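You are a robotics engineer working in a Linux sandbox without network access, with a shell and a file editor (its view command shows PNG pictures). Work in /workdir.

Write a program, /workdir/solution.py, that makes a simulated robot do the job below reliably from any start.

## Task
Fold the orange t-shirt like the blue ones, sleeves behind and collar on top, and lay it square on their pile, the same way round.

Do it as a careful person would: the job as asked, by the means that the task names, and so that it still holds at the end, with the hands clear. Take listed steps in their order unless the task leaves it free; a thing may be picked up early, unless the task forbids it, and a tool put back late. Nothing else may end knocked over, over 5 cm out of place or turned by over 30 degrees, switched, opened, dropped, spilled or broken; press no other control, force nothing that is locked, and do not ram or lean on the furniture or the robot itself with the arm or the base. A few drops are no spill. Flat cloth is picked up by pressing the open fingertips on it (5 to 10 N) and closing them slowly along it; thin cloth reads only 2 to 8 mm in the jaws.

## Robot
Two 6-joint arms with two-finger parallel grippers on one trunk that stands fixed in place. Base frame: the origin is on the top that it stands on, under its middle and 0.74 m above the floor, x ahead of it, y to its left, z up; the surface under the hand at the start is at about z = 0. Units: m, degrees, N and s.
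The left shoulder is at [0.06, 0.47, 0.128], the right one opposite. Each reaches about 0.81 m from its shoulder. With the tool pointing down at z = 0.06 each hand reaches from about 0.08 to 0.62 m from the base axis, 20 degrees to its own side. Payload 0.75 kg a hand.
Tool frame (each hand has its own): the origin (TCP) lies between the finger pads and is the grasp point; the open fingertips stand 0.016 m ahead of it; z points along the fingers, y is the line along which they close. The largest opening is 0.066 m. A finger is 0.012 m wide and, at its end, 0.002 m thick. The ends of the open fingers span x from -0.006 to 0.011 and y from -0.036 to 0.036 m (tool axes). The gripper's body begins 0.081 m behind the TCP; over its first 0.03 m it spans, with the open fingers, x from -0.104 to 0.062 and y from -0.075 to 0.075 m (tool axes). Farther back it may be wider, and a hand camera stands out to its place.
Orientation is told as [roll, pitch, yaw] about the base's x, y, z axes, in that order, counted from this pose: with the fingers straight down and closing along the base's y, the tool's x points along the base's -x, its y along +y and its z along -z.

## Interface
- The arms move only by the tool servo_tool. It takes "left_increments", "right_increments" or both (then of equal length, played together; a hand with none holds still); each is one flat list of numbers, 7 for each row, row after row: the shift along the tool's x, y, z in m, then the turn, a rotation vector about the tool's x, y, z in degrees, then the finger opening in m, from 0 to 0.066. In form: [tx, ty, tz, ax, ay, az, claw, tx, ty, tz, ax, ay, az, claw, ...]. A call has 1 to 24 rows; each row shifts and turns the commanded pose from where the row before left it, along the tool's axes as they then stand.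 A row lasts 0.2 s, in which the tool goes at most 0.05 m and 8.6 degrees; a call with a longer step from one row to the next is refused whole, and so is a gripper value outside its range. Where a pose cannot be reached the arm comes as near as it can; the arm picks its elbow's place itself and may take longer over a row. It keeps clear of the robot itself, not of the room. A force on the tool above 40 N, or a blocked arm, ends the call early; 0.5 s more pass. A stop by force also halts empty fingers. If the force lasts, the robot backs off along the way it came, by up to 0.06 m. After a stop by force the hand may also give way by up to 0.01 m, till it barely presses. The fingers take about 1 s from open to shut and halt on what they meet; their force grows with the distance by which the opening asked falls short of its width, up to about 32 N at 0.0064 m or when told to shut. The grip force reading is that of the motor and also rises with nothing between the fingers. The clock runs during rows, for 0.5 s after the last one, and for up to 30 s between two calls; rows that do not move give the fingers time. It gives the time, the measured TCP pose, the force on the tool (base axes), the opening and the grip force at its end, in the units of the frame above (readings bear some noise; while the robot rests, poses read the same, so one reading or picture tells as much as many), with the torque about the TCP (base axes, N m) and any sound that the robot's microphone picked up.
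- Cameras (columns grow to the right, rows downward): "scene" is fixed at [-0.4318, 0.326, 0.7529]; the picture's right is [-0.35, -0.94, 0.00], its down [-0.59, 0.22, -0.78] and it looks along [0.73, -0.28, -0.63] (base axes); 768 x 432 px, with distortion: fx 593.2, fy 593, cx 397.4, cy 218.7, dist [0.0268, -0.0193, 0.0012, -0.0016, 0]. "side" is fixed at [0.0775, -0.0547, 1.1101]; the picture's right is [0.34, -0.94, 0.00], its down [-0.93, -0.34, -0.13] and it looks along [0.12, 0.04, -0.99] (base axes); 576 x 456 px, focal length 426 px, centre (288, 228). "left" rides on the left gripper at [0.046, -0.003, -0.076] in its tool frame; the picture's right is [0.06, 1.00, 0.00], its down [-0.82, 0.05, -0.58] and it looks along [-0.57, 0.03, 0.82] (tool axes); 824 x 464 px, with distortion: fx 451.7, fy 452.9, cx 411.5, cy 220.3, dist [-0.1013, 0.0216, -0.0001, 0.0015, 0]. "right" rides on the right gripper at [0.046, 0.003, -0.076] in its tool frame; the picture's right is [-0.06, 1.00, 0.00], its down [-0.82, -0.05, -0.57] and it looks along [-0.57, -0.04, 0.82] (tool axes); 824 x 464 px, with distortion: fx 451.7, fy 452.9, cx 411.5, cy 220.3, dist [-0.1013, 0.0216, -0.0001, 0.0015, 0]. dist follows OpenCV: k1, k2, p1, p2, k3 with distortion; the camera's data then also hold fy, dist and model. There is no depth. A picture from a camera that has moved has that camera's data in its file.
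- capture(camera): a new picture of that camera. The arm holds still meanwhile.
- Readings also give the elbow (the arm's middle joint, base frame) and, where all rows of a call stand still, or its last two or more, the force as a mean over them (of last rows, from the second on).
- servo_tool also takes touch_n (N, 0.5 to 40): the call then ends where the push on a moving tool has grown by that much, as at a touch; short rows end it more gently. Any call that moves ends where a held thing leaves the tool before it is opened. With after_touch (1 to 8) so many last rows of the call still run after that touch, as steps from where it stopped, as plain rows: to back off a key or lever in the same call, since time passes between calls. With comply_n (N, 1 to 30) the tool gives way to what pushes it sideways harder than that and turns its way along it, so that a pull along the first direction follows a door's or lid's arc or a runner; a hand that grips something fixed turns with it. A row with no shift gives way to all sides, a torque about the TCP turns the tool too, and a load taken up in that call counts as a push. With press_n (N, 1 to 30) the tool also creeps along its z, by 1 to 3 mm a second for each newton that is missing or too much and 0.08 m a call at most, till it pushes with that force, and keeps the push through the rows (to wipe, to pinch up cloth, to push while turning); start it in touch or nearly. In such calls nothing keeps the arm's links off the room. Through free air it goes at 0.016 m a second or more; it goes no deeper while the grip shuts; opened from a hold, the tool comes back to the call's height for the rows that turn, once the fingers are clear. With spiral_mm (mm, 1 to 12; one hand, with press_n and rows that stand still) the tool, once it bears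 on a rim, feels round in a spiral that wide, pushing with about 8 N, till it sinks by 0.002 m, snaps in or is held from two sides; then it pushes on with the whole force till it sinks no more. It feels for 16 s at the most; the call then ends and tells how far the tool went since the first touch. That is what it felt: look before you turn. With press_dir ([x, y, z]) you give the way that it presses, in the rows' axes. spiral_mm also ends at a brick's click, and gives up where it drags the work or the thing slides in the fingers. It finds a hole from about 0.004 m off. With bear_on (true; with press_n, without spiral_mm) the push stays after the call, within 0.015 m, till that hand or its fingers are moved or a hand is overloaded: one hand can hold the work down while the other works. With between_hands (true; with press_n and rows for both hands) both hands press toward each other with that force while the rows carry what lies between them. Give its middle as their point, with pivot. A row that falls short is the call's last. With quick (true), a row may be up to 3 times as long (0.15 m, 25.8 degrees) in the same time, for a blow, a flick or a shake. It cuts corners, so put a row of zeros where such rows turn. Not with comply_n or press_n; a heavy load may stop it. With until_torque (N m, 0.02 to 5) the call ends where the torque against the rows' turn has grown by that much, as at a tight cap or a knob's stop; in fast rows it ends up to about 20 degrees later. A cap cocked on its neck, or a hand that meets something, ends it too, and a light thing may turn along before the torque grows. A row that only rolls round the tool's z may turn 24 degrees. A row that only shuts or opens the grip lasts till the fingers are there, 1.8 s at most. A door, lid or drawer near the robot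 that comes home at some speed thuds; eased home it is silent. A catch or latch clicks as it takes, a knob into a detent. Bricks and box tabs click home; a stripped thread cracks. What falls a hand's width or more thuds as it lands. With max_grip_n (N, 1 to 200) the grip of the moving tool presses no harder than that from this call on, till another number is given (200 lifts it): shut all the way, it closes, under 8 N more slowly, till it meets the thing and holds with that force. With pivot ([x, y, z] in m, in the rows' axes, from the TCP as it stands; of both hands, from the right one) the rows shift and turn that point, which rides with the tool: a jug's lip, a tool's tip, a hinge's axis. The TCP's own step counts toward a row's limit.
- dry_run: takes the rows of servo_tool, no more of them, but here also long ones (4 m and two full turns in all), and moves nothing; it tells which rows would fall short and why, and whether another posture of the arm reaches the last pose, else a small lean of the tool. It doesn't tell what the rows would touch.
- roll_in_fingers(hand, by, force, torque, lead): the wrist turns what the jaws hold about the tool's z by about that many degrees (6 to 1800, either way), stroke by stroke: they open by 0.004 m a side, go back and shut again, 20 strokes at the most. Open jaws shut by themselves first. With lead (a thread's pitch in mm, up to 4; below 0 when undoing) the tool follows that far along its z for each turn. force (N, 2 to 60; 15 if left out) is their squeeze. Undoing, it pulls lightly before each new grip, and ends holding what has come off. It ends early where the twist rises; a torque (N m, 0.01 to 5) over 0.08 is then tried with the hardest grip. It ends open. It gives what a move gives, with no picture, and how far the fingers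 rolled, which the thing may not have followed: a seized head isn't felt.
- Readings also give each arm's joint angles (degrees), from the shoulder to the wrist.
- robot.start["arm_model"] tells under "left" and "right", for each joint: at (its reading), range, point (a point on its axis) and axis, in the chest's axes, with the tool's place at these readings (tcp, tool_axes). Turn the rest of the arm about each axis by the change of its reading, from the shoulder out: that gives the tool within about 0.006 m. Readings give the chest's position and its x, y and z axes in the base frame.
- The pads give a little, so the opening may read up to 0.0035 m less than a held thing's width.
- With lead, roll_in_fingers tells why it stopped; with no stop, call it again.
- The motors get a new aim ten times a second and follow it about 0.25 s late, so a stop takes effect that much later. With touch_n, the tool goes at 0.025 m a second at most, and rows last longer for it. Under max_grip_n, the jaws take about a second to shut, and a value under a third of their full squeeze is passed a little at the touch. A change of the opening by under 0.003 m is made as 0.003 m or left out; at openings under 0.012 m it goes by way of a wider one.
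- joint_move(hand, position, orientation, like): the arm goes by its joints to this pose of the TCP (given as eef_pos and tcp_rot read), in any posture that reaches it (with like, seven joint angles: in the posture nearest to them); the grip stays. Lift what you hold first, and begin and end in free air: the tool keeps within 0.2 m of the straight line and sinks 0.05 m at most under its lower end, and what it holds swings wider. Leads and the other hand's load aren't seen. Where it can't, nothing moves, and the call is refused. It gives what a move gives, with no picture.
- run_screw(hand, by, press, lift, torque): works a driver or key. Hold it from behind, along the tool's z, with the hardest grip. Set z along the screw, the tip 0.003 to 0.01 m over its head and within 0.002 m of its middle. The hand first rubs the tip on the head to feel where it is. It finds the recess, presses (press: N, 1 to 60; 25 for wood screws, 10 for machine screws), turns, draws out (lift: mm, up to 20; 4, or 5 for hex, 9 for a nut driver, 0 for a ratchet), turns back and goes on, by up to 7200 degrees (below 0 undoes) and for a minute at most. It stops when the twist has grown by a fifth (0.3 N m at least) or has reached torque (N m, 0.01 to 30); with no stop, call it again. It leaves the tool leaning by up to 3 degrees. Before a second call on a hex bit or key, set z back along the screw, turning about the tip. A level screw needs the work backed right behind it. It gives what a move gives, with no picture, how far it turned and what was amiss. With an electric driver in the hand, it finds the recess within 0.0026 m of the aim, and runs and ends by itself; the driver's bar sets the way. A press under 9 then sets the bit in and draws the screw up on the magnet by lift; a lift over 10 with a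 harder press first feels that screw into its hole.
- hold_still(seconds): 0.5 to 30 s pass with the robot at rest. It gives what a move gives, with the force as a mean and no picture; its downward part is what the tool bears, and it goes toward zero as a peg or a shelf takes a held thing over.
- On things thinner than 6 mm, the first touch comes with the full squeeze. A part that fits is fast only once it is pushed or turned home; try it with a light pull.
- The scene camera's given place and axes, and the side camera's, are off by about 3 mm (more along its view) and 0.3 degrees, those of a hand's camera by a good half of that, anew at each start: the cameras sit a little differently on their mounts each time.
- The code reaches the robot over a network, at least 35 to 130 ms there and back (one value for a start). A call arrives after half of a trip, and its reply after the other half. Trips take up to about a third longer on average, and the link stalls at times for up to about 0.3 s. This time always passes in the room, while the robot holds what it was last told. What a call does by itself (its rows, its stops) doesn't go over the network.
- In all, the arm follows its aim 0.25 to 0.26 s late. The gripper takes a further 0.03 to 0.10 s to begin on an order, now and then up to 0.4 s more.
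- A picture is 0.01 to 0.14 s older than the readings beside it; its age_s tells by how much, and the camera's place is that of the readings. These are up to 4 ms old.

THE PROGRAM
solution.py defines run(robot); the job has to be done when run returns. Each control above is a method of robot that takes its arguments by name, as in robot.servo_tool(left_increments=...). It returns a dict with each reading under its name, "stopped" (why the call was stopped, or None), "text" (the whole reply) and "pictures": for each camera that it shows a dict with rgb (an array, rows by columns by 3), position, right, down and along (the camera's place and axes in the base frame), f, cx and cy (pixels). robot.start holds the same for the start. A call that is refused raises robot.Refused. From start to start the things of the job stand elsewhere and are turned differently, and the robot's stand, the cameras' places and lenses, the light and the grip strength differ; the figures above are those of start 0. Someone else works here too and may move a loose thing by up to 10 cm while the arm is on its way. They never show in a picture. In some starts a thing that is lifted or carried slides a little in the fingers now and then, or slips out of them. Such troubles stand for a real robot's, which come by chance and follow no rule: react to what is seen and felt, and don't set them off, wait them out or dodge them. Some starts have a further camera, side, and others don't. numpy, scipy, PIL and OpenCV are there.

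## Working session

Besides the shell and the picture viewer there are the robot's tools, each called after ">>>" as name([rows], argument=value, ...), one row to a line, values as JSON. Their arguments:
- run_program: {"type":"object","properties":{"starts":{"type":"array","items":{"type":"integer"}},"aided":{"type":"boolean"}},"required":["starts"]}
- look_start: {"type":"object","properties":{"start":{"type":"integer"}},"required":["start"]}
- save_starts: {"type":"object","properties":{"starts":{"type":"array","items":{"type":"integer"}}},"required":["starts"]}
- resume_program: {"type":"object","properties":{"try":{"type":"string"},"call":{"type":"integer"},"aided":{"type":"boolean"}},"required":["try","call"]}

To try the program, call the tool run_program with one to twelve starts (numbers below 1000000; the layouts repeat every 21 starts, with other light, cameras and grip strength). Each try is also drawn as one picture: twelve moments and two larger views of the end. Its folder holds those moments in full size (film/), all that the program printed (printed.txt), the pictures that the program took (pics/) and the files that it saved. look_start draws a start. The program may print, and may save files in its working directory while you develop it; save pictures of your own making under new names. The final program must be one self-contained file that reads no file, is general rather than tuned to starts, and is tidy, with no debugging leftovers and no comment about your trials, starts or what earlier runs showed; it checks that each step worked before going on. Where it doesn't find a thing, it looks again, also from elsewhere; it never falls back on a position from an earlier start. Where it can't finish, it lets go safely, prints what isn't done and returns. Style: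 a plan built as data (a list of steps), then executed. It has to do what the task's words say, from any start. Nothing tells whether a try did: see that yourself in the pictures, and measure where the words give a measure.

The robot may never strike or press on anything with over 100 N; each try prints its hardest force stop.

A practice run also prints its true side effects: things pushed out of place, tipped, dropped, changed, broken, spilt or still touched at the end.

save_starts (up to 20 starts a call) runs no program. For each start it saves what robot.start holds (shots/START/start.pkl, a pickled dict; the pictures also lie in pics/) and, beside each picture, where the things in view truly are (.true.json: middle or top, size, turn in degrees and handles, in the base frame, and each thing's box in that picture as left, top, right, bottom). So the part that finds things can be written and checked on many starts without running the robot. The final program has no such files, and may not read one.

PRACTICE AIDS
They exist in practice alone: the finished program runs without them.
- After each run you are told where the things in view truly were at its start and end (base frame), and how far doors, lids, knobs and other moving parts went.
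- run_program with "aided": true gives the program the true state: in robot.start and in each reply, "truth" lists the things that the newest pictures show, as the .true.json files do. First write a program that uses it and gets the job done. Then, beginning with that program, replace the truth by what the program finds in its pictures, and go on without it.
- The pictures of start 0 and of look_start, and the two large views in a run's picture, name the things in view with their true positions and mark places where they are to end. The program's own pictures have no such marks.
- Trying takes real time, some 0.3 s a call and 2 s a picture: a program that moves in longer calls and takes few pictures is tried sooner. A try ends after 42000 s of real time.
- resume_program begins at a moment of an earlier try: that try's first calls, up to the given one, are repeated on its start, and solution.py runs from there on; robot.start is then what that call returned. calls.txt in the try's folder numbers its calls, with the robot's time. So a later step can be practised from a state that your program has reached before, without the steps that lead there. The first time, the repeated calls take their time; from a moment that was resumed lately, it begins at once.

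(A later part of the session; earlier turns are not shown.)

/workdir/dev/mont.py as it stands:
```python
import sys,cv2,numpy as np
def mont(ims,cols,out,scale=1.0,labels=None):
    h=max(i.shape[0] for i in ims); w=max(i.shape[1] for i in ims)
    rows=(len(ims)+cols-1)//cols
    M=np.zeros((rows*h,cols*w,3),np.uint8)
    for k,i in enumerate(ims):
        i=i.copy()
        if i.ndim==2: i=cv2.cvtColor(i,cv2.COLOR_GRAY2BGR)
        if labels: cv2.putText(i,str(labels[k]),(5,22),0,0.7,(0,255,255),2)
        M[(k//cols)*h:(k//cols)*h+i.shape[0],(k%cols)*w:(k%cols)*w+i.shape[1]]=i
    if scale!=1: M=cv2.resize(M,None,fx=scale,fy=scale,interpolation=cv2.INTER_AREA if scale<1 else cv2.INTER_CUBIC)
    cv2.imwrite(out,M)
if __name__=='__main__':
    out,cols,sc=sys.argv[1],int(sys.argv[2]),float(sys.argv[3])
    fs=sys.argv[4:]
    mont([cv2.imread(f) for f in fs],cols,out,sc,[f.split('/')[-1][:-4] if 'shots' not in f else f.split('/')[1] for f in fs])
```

View /workdir/view/a.png

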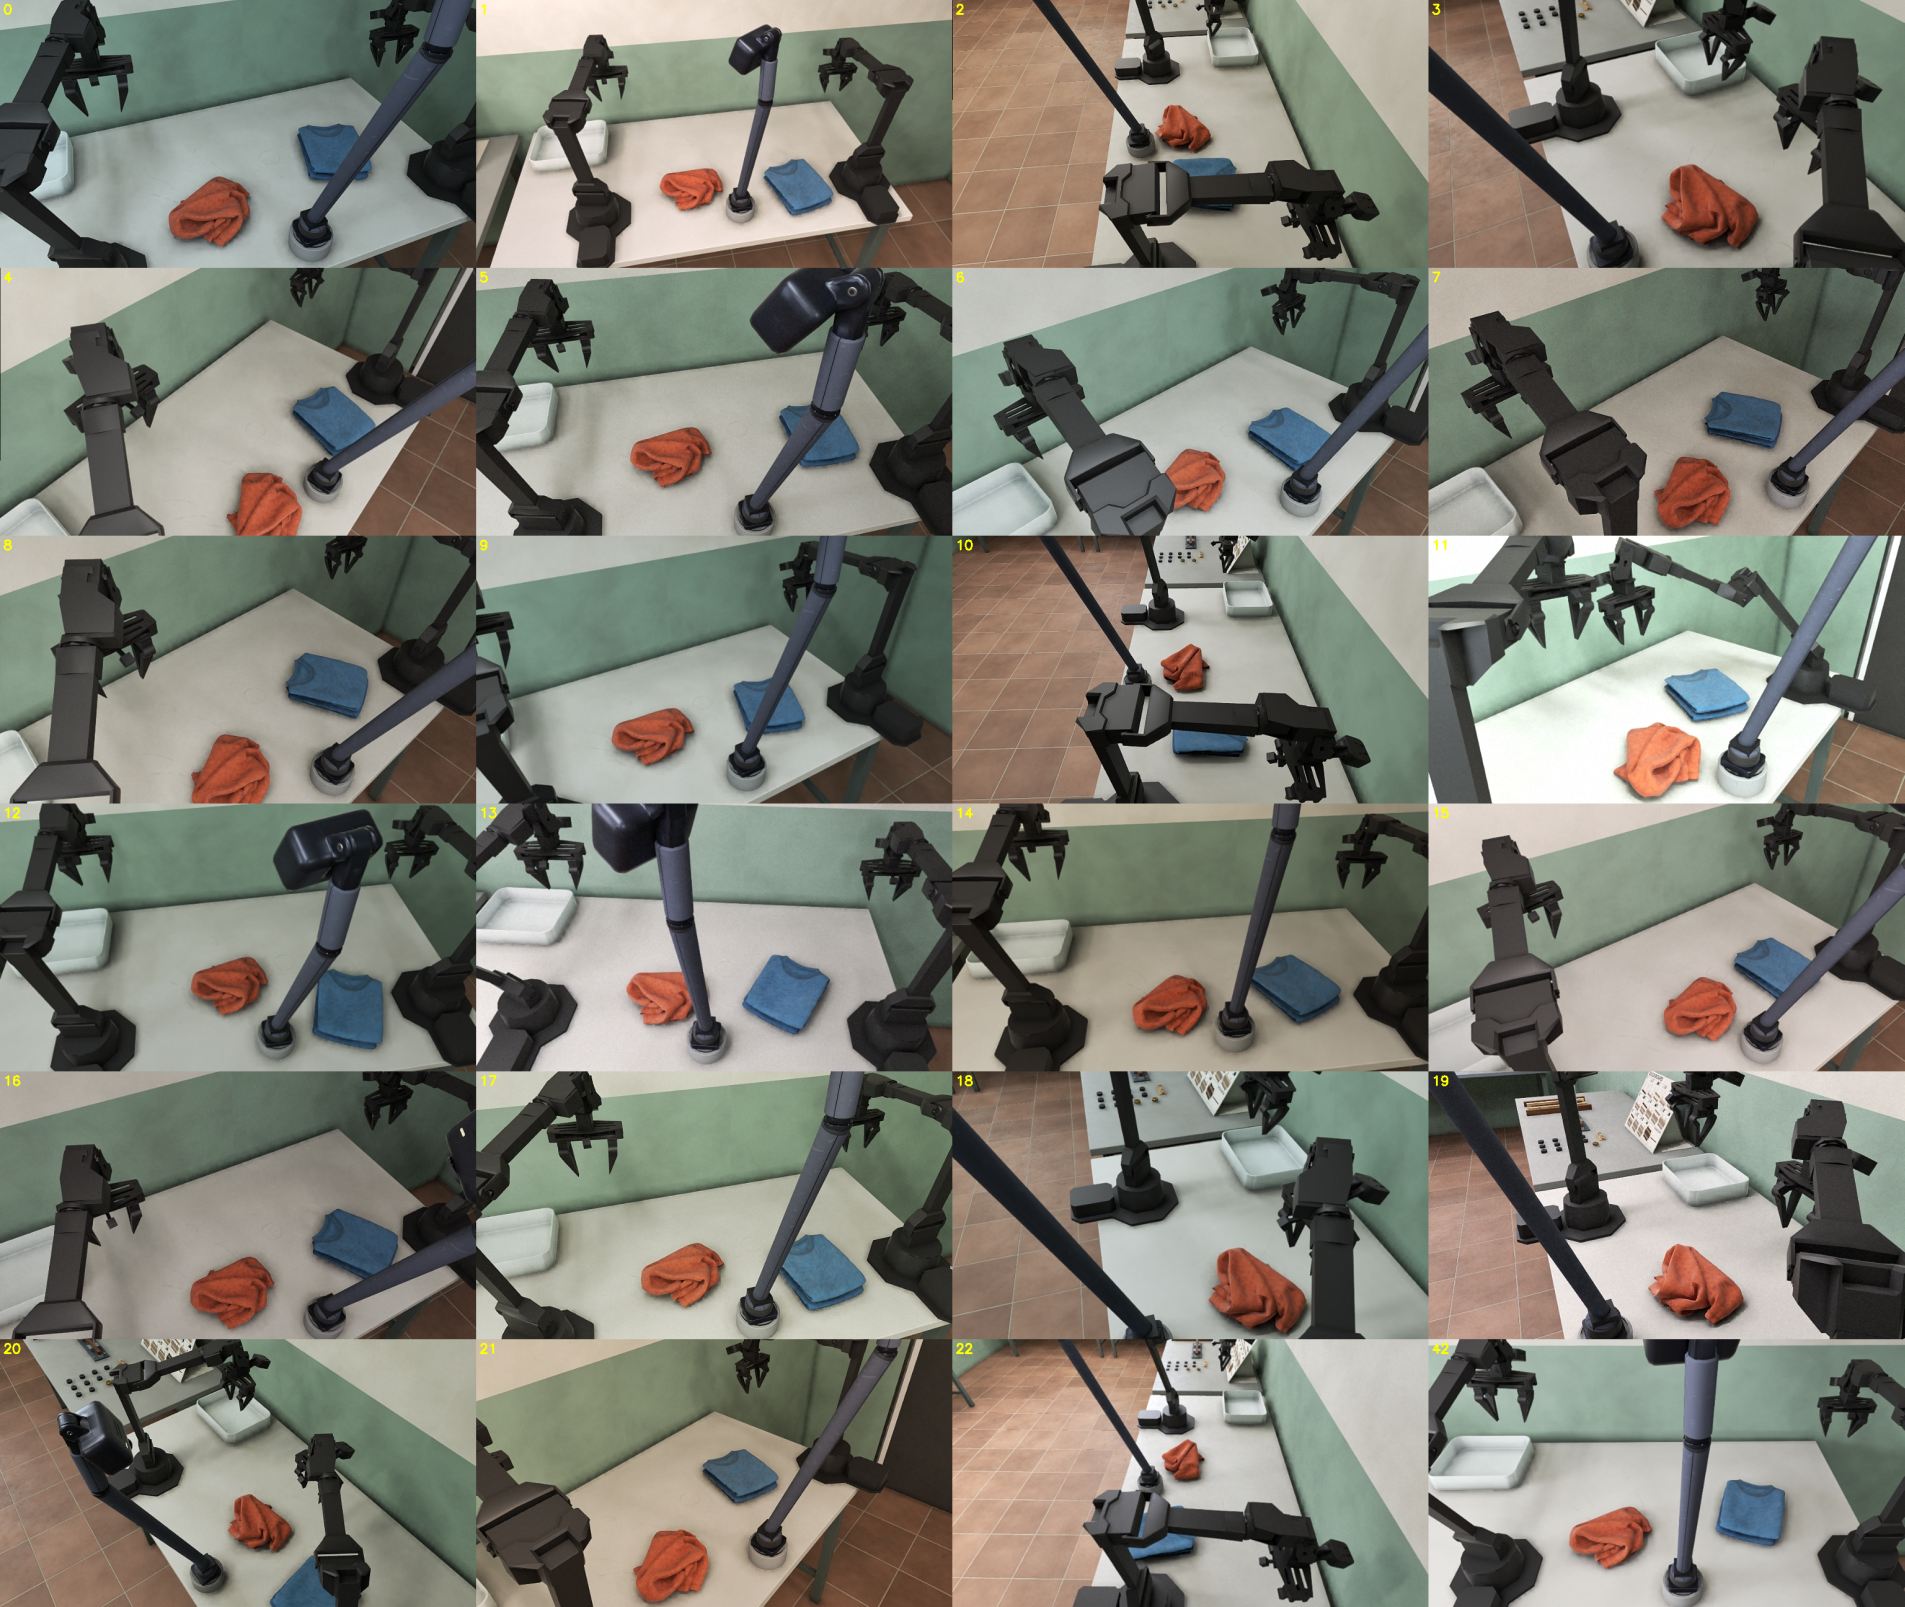

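View /workdir/view/b.png

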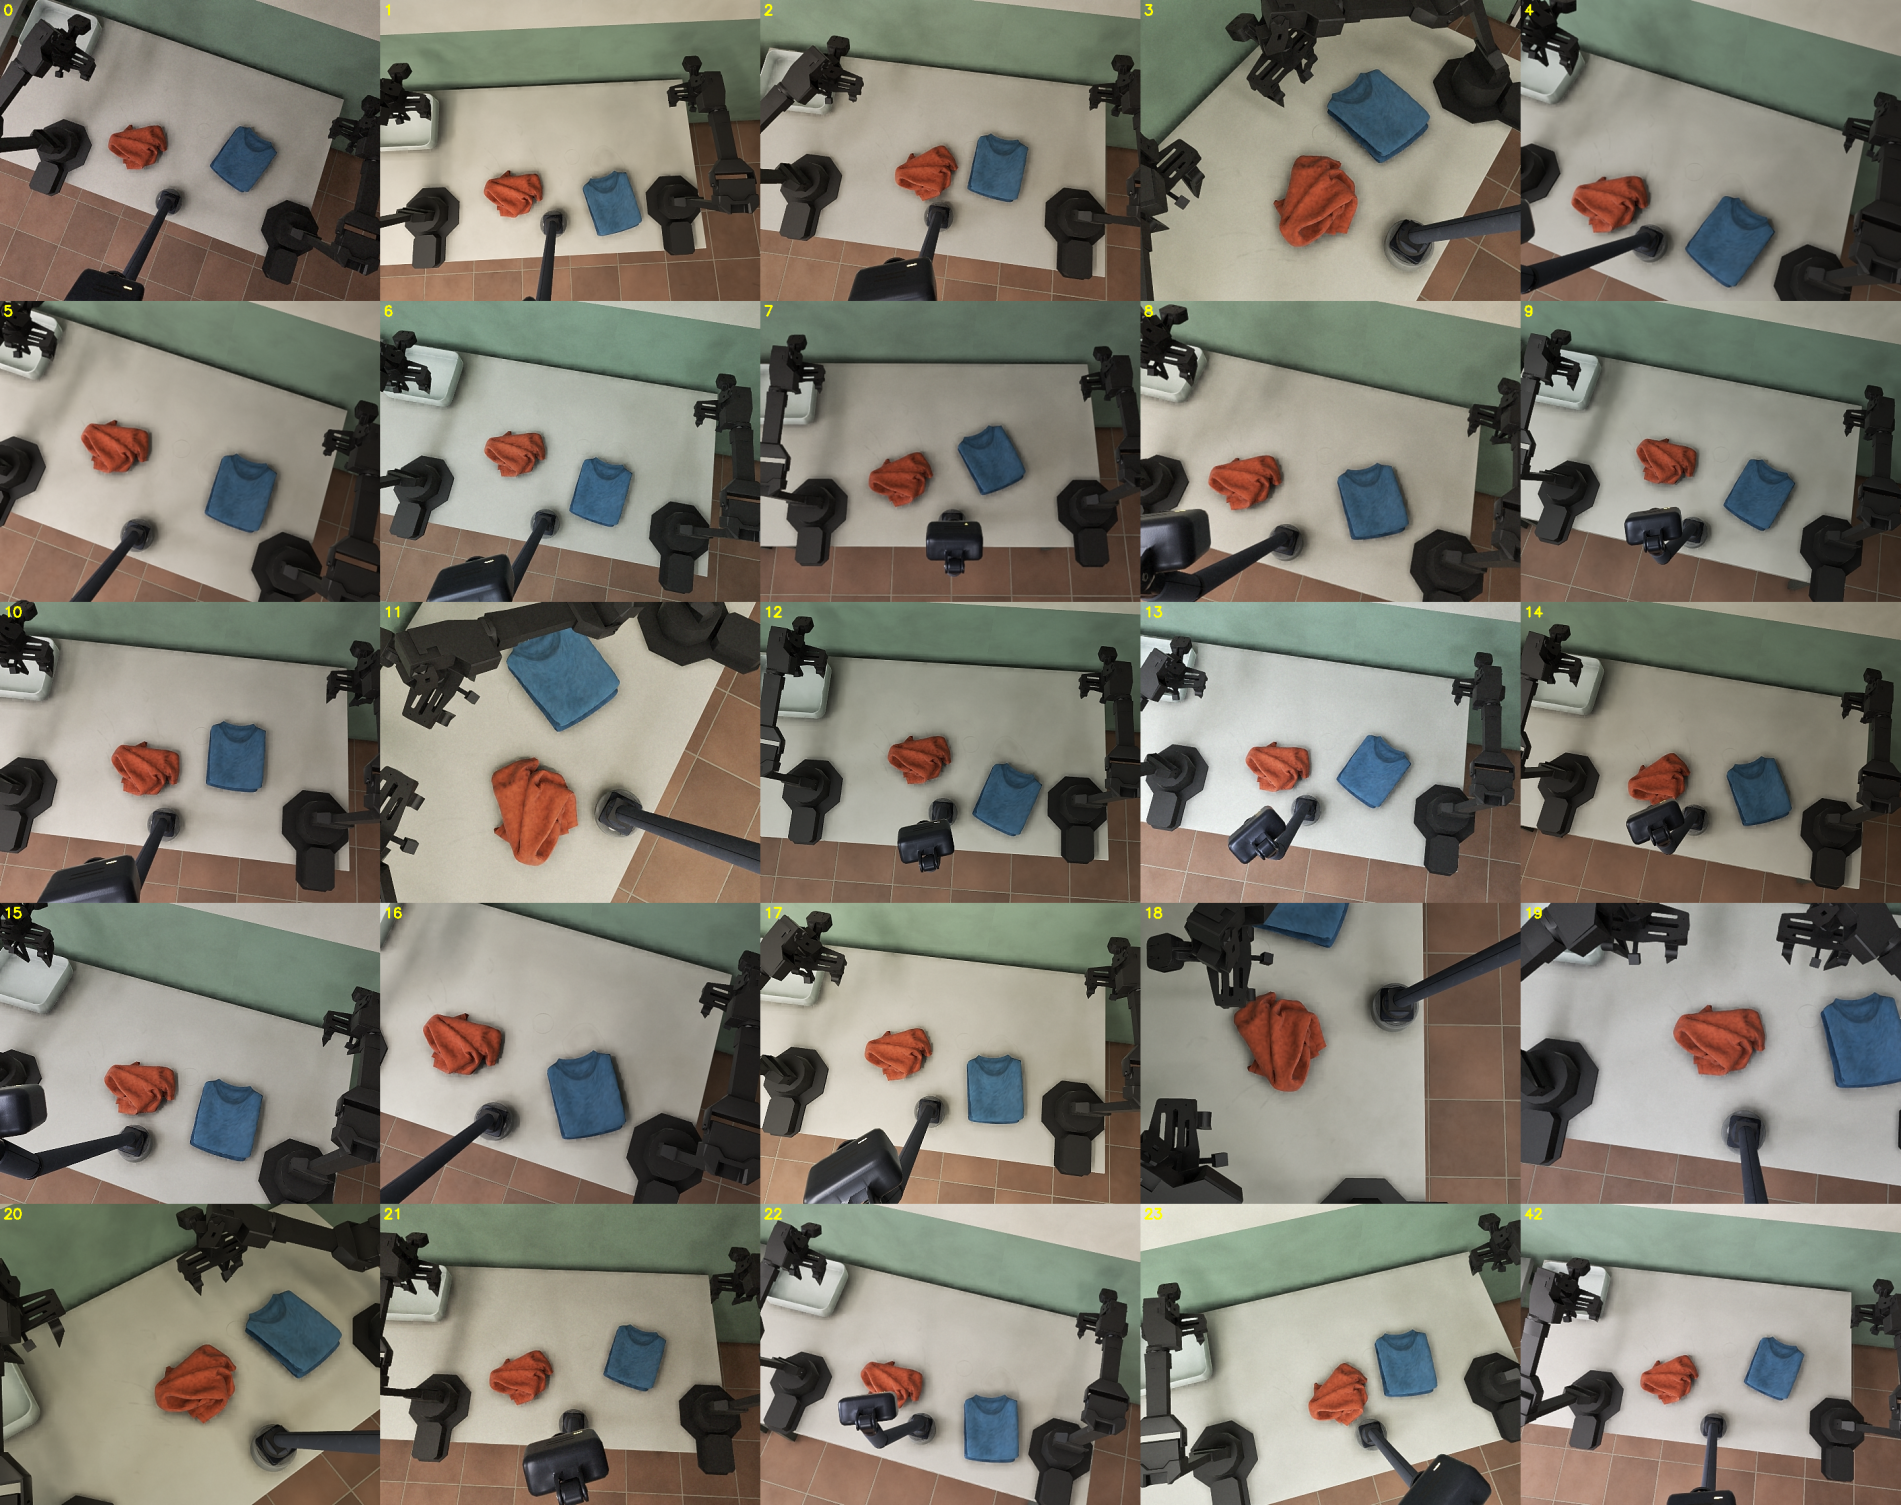

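```bash
cd /workdir; cat > dev/lib0.py <<'E'
import os, time, pickle
import numpy as np, cv2
from scipy.spatial.transform import Rotation as Rot
R0=np.diag([-1.,1,-1])
SH={'left':np.array([.06,.47,.128]),'right':np.array([.06,-.47,.128])}
def rpy2R(r): return Rot.from_euler('xyz',r,degrees=True).as_matrix()@R0
def R2rpy(R): return Rot.from_matrix(R@R0).as_euler('xyz',degrees=True)
def orient(hand,p,tilt=0,spin=0):
    d=np.array(p[:2])-SH[hand][:2]; az=np.degrees(np.arctan2(d[1],d[0]))
    return (Rot.from_euler('z',az,degrees=True)*Rot.from_euler('y',-tilt,degrees=True)*Rot.from_euler('z',spin,degrees=True)).as_matrix()@R0
class Bot:
    def __init__(s,robot):
        s.r=robot; s.last=robot.start; s.cmd={}; s.open={}
        for h in SH: s.cmd[h]=s.pose(h); s.open[h]=min(.066,s.last[h+'_opening'])
        s.n=0
    def pose(s,h): return np.array(s.last[h+'_eef_pos']),rpy2R(s.last[h+'_tcp_rot'])
    def show(s,tag=''):
        L=s.last
        print(tag,'t=%.1f'%L['time'],'stopped',L['stopped'],'pics',list(L.get('pictures',{})))
        for h in SH:
            p,R=s.pose(h)
            print('   ',h,p,'err',np.round(p-s.cmd[h][0],4),'rot err',np.round(Rot.from_matrix(R@s.cmd[h][1].T).as_rotvec(degrees=True),1),'F',L[h+'_wrist_force'],'op',L[h+'_opening'],L[h+'_gripper_force'],'q',L[h+'_joint angles'])
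        for o in L.get('truth',[]) or []:
            if 'orange' in o['name']: print('    truth',o)
    def move(s,goals,speed=.04,turn=8,**kw):
        n=1
        for h,(p,R,g) in goals.items():
            n=max(n,int(np.ceil(np.linalg.norm(np.array(p)-s.cmd[h][0])/speed)),int(np.ceil(np.degrees(Rot.from_matrix(s.cmd[h][1].T@R).magnitude())/turn)))
        n=max(n,kw.pop('n',1))
        rows={}
        for h,(p,R,g) in goals.items():
            p0,Ra=s.cmd[h]; rv=Rot.from_matrix(Ra.T@R).as_rotvec(); rows[h]=[]
            g0=s.open[h]
            if g is None: g=g0
            for i in range(n):
                Ri=Ra@Rot.from_rotvec(rv*i/n).as_matrix()
                rows[h].append(list(Ri.T@(np.array(p)-p0)/n)+list(np.degrees(rv)/n)+[float(np.clip(g0+(g-g0)*(i+1)/n,0,.066))])
            s.cmd[h]=(np.array(p,float),R); s.open[h]=g
        for k in range(0,n,24):
            t=time.time()
            s.last=s.r.servo_tool(**{h+'_increments':[float(x) for r in rows[h][k:k+24] for x in r] for h in rows},**kw)
            print('  [servo %d rows, %.1fs real]'%(len(rows[h][k:k+24]),time.time()-t))
        return s.last
    def cap(s,c):
        t=time.time(); r=s.r.capture(camera=c); print('  [cap %s %.1fs real]'%(c,time.time()-t), list(r.keys()) if s.n==0 else ''); s.n+=1
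        for o in r.get('truth',[]) or []:
            if 'orange' in o['name']: print('    truth',o)
        return r['pictures'][c]
E
cat dev/lib0.py > solution.py; cat >> solution.py <<'E'
def run(robot):
    print(os.getcwd(), os.listdir('.'))
    b=Bot(robot); b.show('start')
    o=[o for o in robot.start['truth'] if 'orange' in o['name']][0]
    c=np.array(o['centre'])
    p=c+[0.0,0.08,.22]
    b.move({'left':(p,orient('left',p,0),.066)}); b.show('above'); print(b.last['text'])
    b.cap('left')
    p=c+[0,0,.12]
    b.move({'left':(p,orient('left',p,0),.066)}); b.show('above2')
    b.cap('left')
    p=c+[0,0,.015]
    b.move({'left':(p,orient('left',p,0),.066)},speed=.02); b.show('down')
    b.move({'left':(p,orient('left',p,0),0)},n=8); b.show('closed')
    b.cap('left')
    p=c+[0,0,.25]
    b.move({'left':(p,orient('left',p,0),0)}); b.show('up')
    b.cap('scene')
    p=np.array([.3,.1,.6])
    b.move({'left':(p,orient('left',p,85),0)}); b.show('up')
    b.cap('scene'); b.cap('side'); b.cap('left')
    p=np.array([.2,-.3,.3])
    b.move({'right':(p,orient('right',p,50),.066)}); b.show('look')
    b.cap('right'); b.cap('scene')
E
```

```text
(no output)
```

>>> run_program(starts=[0], aided=true)

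```text
start 0: the program ran to its end; ended at 18 s after 16 calls; force stops 0; side effects: child tee is still touched; picture: runs/003_start0/film.png
truly, at the start (base frame, m): orange t-shirt middle [0.158, 0.187, 0.028], its own corners (two of the hem, then the upper outer ends) [[0.125, 0.147, 0.002], [0.131, 0.208, 0.002], [0.089, 0.219, 0.01], [0.189, 0.125, 0.001]], the middle of its top edge [0.211, 0.22, 0.016], 20% lying open; folded blue t-shirt middle [0.259, -0.218, 0.031], turned -107.0 degrees; folded blue t-shirt middle [0.258, -0.214, 0.01], turned -109.0 degrees; shallow washing basket middle [0.48, 0.65, 0.03], turned -90.0 degrees
truly, at the end (base frame, m): orange t-shirt middle [0.322, 0.058, 0.537], its own corners (two of the hem, then the upper outer ends) [[0.289, -0.01, 0.458], [0.364, 0.017, 0.495], [0.32, 0.04, 0.394], [0.354, 0.004, 0.541]], the middle of its top edge [0.34, 0.05, 0.529], 10% lying open; folded blue t-shirt middle [0.259, -0.218, 0.031], turned -107.0 degrees; folded blue t-shirt middle [0.258, -0.214, 0.01], turned -109.0 degrees
': [[0.311, -0.017, 0.489], [0.413, 0.048, 0.572], [0.303, 0.13, 0.507], [0.268, 0.018, 0.467]], 'top_z': 0.626, 'own_corners': [[0.289, -0.009, 0.457], [0.364, 0.016, 0.494], [0.321, 0.035, 0.394], [0.355, 0.004, 0.539]], 'lies_open': 0.1, 'neck': [0.34, 0.05, 0.528]}
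  [cap side 2.0s real] 
    truth {'name': 'orange t-shirt', 'centre': [0.321, 0.058, 0.536], 'corners': [[0.308, -0.016, 0.488], [0.413, 0.046, 0.572], [0.304, 0.129, 0.507], [0.265, 0.02, 0.467]], 'top_z': 0.627, 'own_corners': [[0.286, -0.007, 0.456], [0.362, 0.017, 0.493], [0.314, 0.04, 0.393], [0.353, 0.004, 0.539]], 'lies_open': 0.1, 'neck': [0.34, 0.05, 0.527]}
  [cap left 2.3s real] 
    truth {'name': 'orange t-shirt', 'centre': [0.323, 0.058, 0.537], 'corners': [[0.312, -0.019, 0.491], [0.414, 0.048, 0.573], [0.304, 0.129, 0.507], [0.269, 0.015, 0.468]], 'top_z': 0.627, 'own_corners': [[0.291, -0.013, 0.458], [0.365, 0.017, 0.495], [0.323, 0.041, 0.393], [0.355, 0.004, 0.54]], 'lies_open': 0.1, 'neck': [0.341, 0.05, 0.528]}
  [servo 9 rows, 27.7s real]
look t=17.3 stopped None pics []
    left [0.2964 0.0954 0.5932] err [-0.0036 -0.0046 -0.0068] rot err [ 1.3  0.1 -0.5] F [-4.9, 5.8, -11.0] op 0.0092 31.6 q [58.0, -10.3, 0.0, 63.1, -0.8, 43.4, -0.1]
    right [ 0.2009 -0.2998  0.2971] err [ 0.0009  0.0002 -0.0029] rot err [-0.4 -0.5  0.3] F [1.7, 2.0, 4.5] op 0.066 0.0 q [50.5, -57.2, 0.0, 130.8, -0.2, 56.4, -0.6]
    truth {'name': 'orange t-shirt', 'centre': [0.322, 0.058, 0.537], 'corners': [[0.311, -0.017, 0.49], [0.413, 0.048, 0.574], [0.304, 0.129, 0.507], [0.268, 0.017, 0.468]], 'top_z': 0.627, 'own_corners': [[0.289, -0.01, 0.458], [0.364, 0.017, 0.495], [0.32, 0.039, 0.394], [0.355, 0.004, 0.541]], 'lies_open': 0.1, 'neck': [0.341, 0.05, 0.528]}
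  [cap right 2.4s real] 
    truth {'name': 'orange t-shirt', 'centre': [0.322, 0.058, 0.537], 'corners': [[0.311, -0.017, 0.49], [0.413, 0.048, 0.574], [0.304, 0.129, 0.507], [0.268, 0.017, 0.468]], 'top_z': 0.627, 'own_corners': [[0.289, -0.01, 0.458], [0.364, 0.017, 0.495], [0.32, 0.04, 0.394], [0.355, 0.004, 0.541]], 'lies_open': 0.1, 'neck': [0.341, 0.05, 0.528]}
  [cap scene 2.0s real] 
    truth {'name': 'orange t-shirt', 'centre': [0.322, 0.058, 0.537], 'corners': [[0.31, -0.017, 0.49], [0.413, 0.048, 0.574], [0.304, 0.129, 0.507], [0.268, 0.018, 0.468]], 'top_z': 0.627, 'own_corners': [[0.289, -0.01, 0.458], [0.364, 0.017, 0.495], [0.32, 0.041, 0.394], [0.354, 0.004, 0.541]], 'lies_open': 0.1, 'neck': [0.34, 0.05, 0.528]}
```

```bash
cd /workdir; ls -R runs/003_start0; grep -v truth runs/003_start0/printed.txt | cut -c1-330; cat runs/003_start0/calls.txt | cut -c1-200; python3 dev/mont.py view/a.png 3 0.8 runs/003_start0/pics/*.png
```

```text
runs/003_start0:
calls.txt
film
film.png
pics
printed.txt
solution.py

runs/003_start0/film:
00_0s.png
01_6s.png
02_6s.png
03_12s.png
04_12s.png
05_12s.png
06_12s.png
07_15s.png
08_15s.png
09_18s.png
10_18s.png
11_18s.png

runs/003_start0/pics:
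000_left.json
000_left.png
000_right.json
000_right.png
000_scene.json
000_scene.png
000_side.json
000_side.png
002_left.json
002_left.png
004_left.json
004_left.png
008_left.json
008_left.png
011_scene.json
011_scene.png
013_scene.json
013_scene.png
014_side.json
014_side.png
015_left.json
015_left.png
017_right.json
017_right.png
018_scene.json
018_scene.png
/workdir/runs/003_start0 ['.link', 'solution.py', 'printed.txt', 'pics']
start t=0.0 stopped None pics ['scene', 'right', 'left', 'side']
    left [0.2845 0.3695 0.304 ] err [0. 0. 0.] rot err [0. 0. 0.] F [1.0, 0.4, -0.1] op 0.066 0.1 q [24.1, -19.0, 0.0, 95.0, 0.1, 105.1, 23.9]
    right [ 0.3947 -0.4696  0.2023] err [0. 0. 0.] rot err [0. 0. 0.] F [-0.6, -0.7, -0.8] op 0.066 0.0 q [0.2, -3.7, 0.0, 99.3, -0.2, 85.6, -0.3]
  [servo 9 rows, 1.5s real]
above t=2.4 stopped None pics []
    left [0.1595 0.2659 0.2502] err [ 0.0015 -0.0011  0.0022] rot err [ 0.  -0.5  0.6] F [1.3, -0.8, 4.4] op 0.066 0.1 q [64.4, -25.0, 0.0, 110.2, -0.5, 94.6, 0.8]
    right [ 0.3947 -0.4696  0.2022] err [ 0.      0.     -0.0001] rot err [0. 0. 0.] F [1.4, 0.5, 0.9] op 0.066 0.0 q [0.2, -3.7, 0.0, 99.3, -0.1, 85.6, -0.3]
time: 2.4
left_eef_pos: [0.1595, 0.2659, 0.2502]
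left_tcp_rot: [0.5, -0.2, -63.6]
left_wrist_force: [1.3, -0.8, 4.4]
left_wrist_torque: [0.09, 0.04, 0.15]
left_opening: 0.066
left_gripper_force: 0.1
left_joint angles: [64.4, -25.0, 0.0, 110.2, -0.5, 94.6, 0.8]
left_elbow: [0.029, 0.5361, 0.4251]
right_eef_pos: [0.3947, -0.4696, 0.2022]
right_tcp_rot: [-0.1, 1.1, 0.4]
right_wrist_force: [1.4, 0.5, 0.9]
right_wrist_torque: [-0.06, -0.01, 0.02]
right_opening: 0.066
right_gripper_force: 0.0
right_joint angles: [0.2, -3.7, 0.0, 99.3, -0.1, 85.6, -0.3]
right_elbow: [0.0999, -0.4701, 0.431]
left joints allow a turn about the tool's z of: [170.0, -170.0]
chest position: [-0.0001, -0.0001, 0.128]
chest axes: [[1.0, 0.0, 0.0], [0.0, 1.0, 0.0], [0.0, 0.0, 1.0]]
  [servo 4 rows, 0.9s real]
above2 t=4.2 stopped None pics []
    left [0.1611 0.1885 0.1496] err [0.0031 0.0015 0.0016] rot err [-0.1 -0.8  0.5] F [0.6, 0.7, 1.5] op 0.066 0.0 q [70.7, -9.3, 0.0, 115.6, -0.7, 73.4, 0.4]
    right [ 0.3946 -0.4696  0.2022] err [-0.0001  0.     -0.0001] rot err [0. 0. 0.] F [0.1, -0.2, 0.5] op 0.066 0.0 q [0.2, -3.7, 0.0, 99.3, -0.1, 85.6, -0.3]
  [cap left 0.7s real] 
  [servo 6 rows, 4.6s real]
down t=6.1 stopped None pics []
    left [0.1609 0.1869 0.046 ] err [ 0.0029 -0.0001  0.003 ] rot err [ 0.  -0.6  0.1] F [1.2, -1.0, 4.9] op 0.066 0.0 q [70.8, 0.3, 0.0, 127.0, -0.8, 52.5, 0.4]
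    right [ 0.3946 -0.4695  0.2022] err [-0.0001  0.0001 -0.0001] rot err [0. 0. 0.] F [0.4, 0.3, 0.8] op 0.066 0.0 q [0.2, -3.7, 0.0, 99.3, -0.1, 85.6, -0.3]
  [servo 8 rows, 34.4s real]
closed t=9.6 stopped None pics []
    left [0.161  0.1885 0.0431] err [0.003  0.0015 0.0001] rot err [ 0.2 -0.8  0.2] F [0.7, 0.8, 0.7] op 0.0092 32.4 q [70.8, 0.6, 0.0, 127.4, -1.0, 52.0, 0.6]
    right [ 0.3946 -0.4695  0.2022] err [-0.0001  0.0001 -0.0001] rot err [0. 0. 0.] F [0.8, 0.0, 0.8] op 0.066 0.1 q [0.2, -3.7, 0.0, 99.3, -0.1, 85.6, -0.3]
  [cap left 2.1s real] 
  [servo 6 rows, 19.5s real]
up t=11.6 stopped None pics []
    left [0.1594 0.1883 0.2713] err [ 0.0014  0.0013 -0.0067] rot err [ 1.5 -0.2  0.1] F [-0.3, 3.4, -6.1] op 0.0092 31.7 q [71.0, -10.1, 0.0, 93.0, -0.7, 98.5, 0.1]
    right [ 0.3946 -0.4695  0.2022] err [-0.0001  0.0001 -0.0001] rot err [0. 0. 0.] F [0.5, -0.4, 0.1] op 0.066 0.1 q [0.2, -3.7, 0.0, 99.3, -0.1, 85.6, -0.3]
  [cap scene 1.8s real] 
  [servo 11 rows, 31.7s real]
up t=14.5 stopped None pics []
    left [0.2962 0.0957 0.5914] err [-0.0038 -0.0043 -0.0086] rot err [ 1.7  0.2 -0.5] F [-5.7, 6.7, -12.1] op 0.0092 30.9 q [58.0, -10.4, 0.0, 63.3, -0.8, 43.6, -0.1]
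    right [ 0.3945 -0.4695  0.2022] err [-0.0002  0.0001 -0.0001] rot err [-0.   0.1 -0. ] F [0.1, 0.1, 0.0] op 0.066 0.0 q [0.2, -3.7, 0.0, 99.3, -0.1, 85.6, -0.3]
  [cap scene 2.0s real] 
  [cap side 2.0s real] 
  [cap left 2.3s real] 
  [servo 9 rows, 27.7s real]
look t=17.3 stopped None pics []
    left [0.2964 0.0954 0.5932] err [-0.0036 -0.0046 -0.0068] rot err [ 1.3  0.1 -0.5] F [-4.9, 5.8, -11.0] op 0.0092 31.6 q [58.0, -10.3, 0.0, 63.1, -0.8, 43.4, -0.1]
    right [ 0.2009 -0.2998  0.2971] err [ 0.0009  0.0002 -0.0029] rot err [-0.4 -0.5  0.3] F [1.7, 2.0, 4.5] op 0.066 0.0 q [50.5, -57.2, 0.0, 130.8, -0.2, 56.4, -0.6]
  [cap right 2.4s real] 
  [cap scene 2.0s real] 
1 2.4 s servo_tool
2 2.5 s capture
3 4.2 s servo_tool
4 4.3 s capture
5 6.1 s servo_tool
6 9.6 s servo_tool
7 9.7 s capture
8 11.6 s servo_tool
9 11.7 s capture
10 14.5 s servo_tool
11 14.6 s capture
12 14.8 s capture
13 14.9 s capture
14 17.3 s servo_tool
15 17.5 s capture
16 17.6 s capture
```

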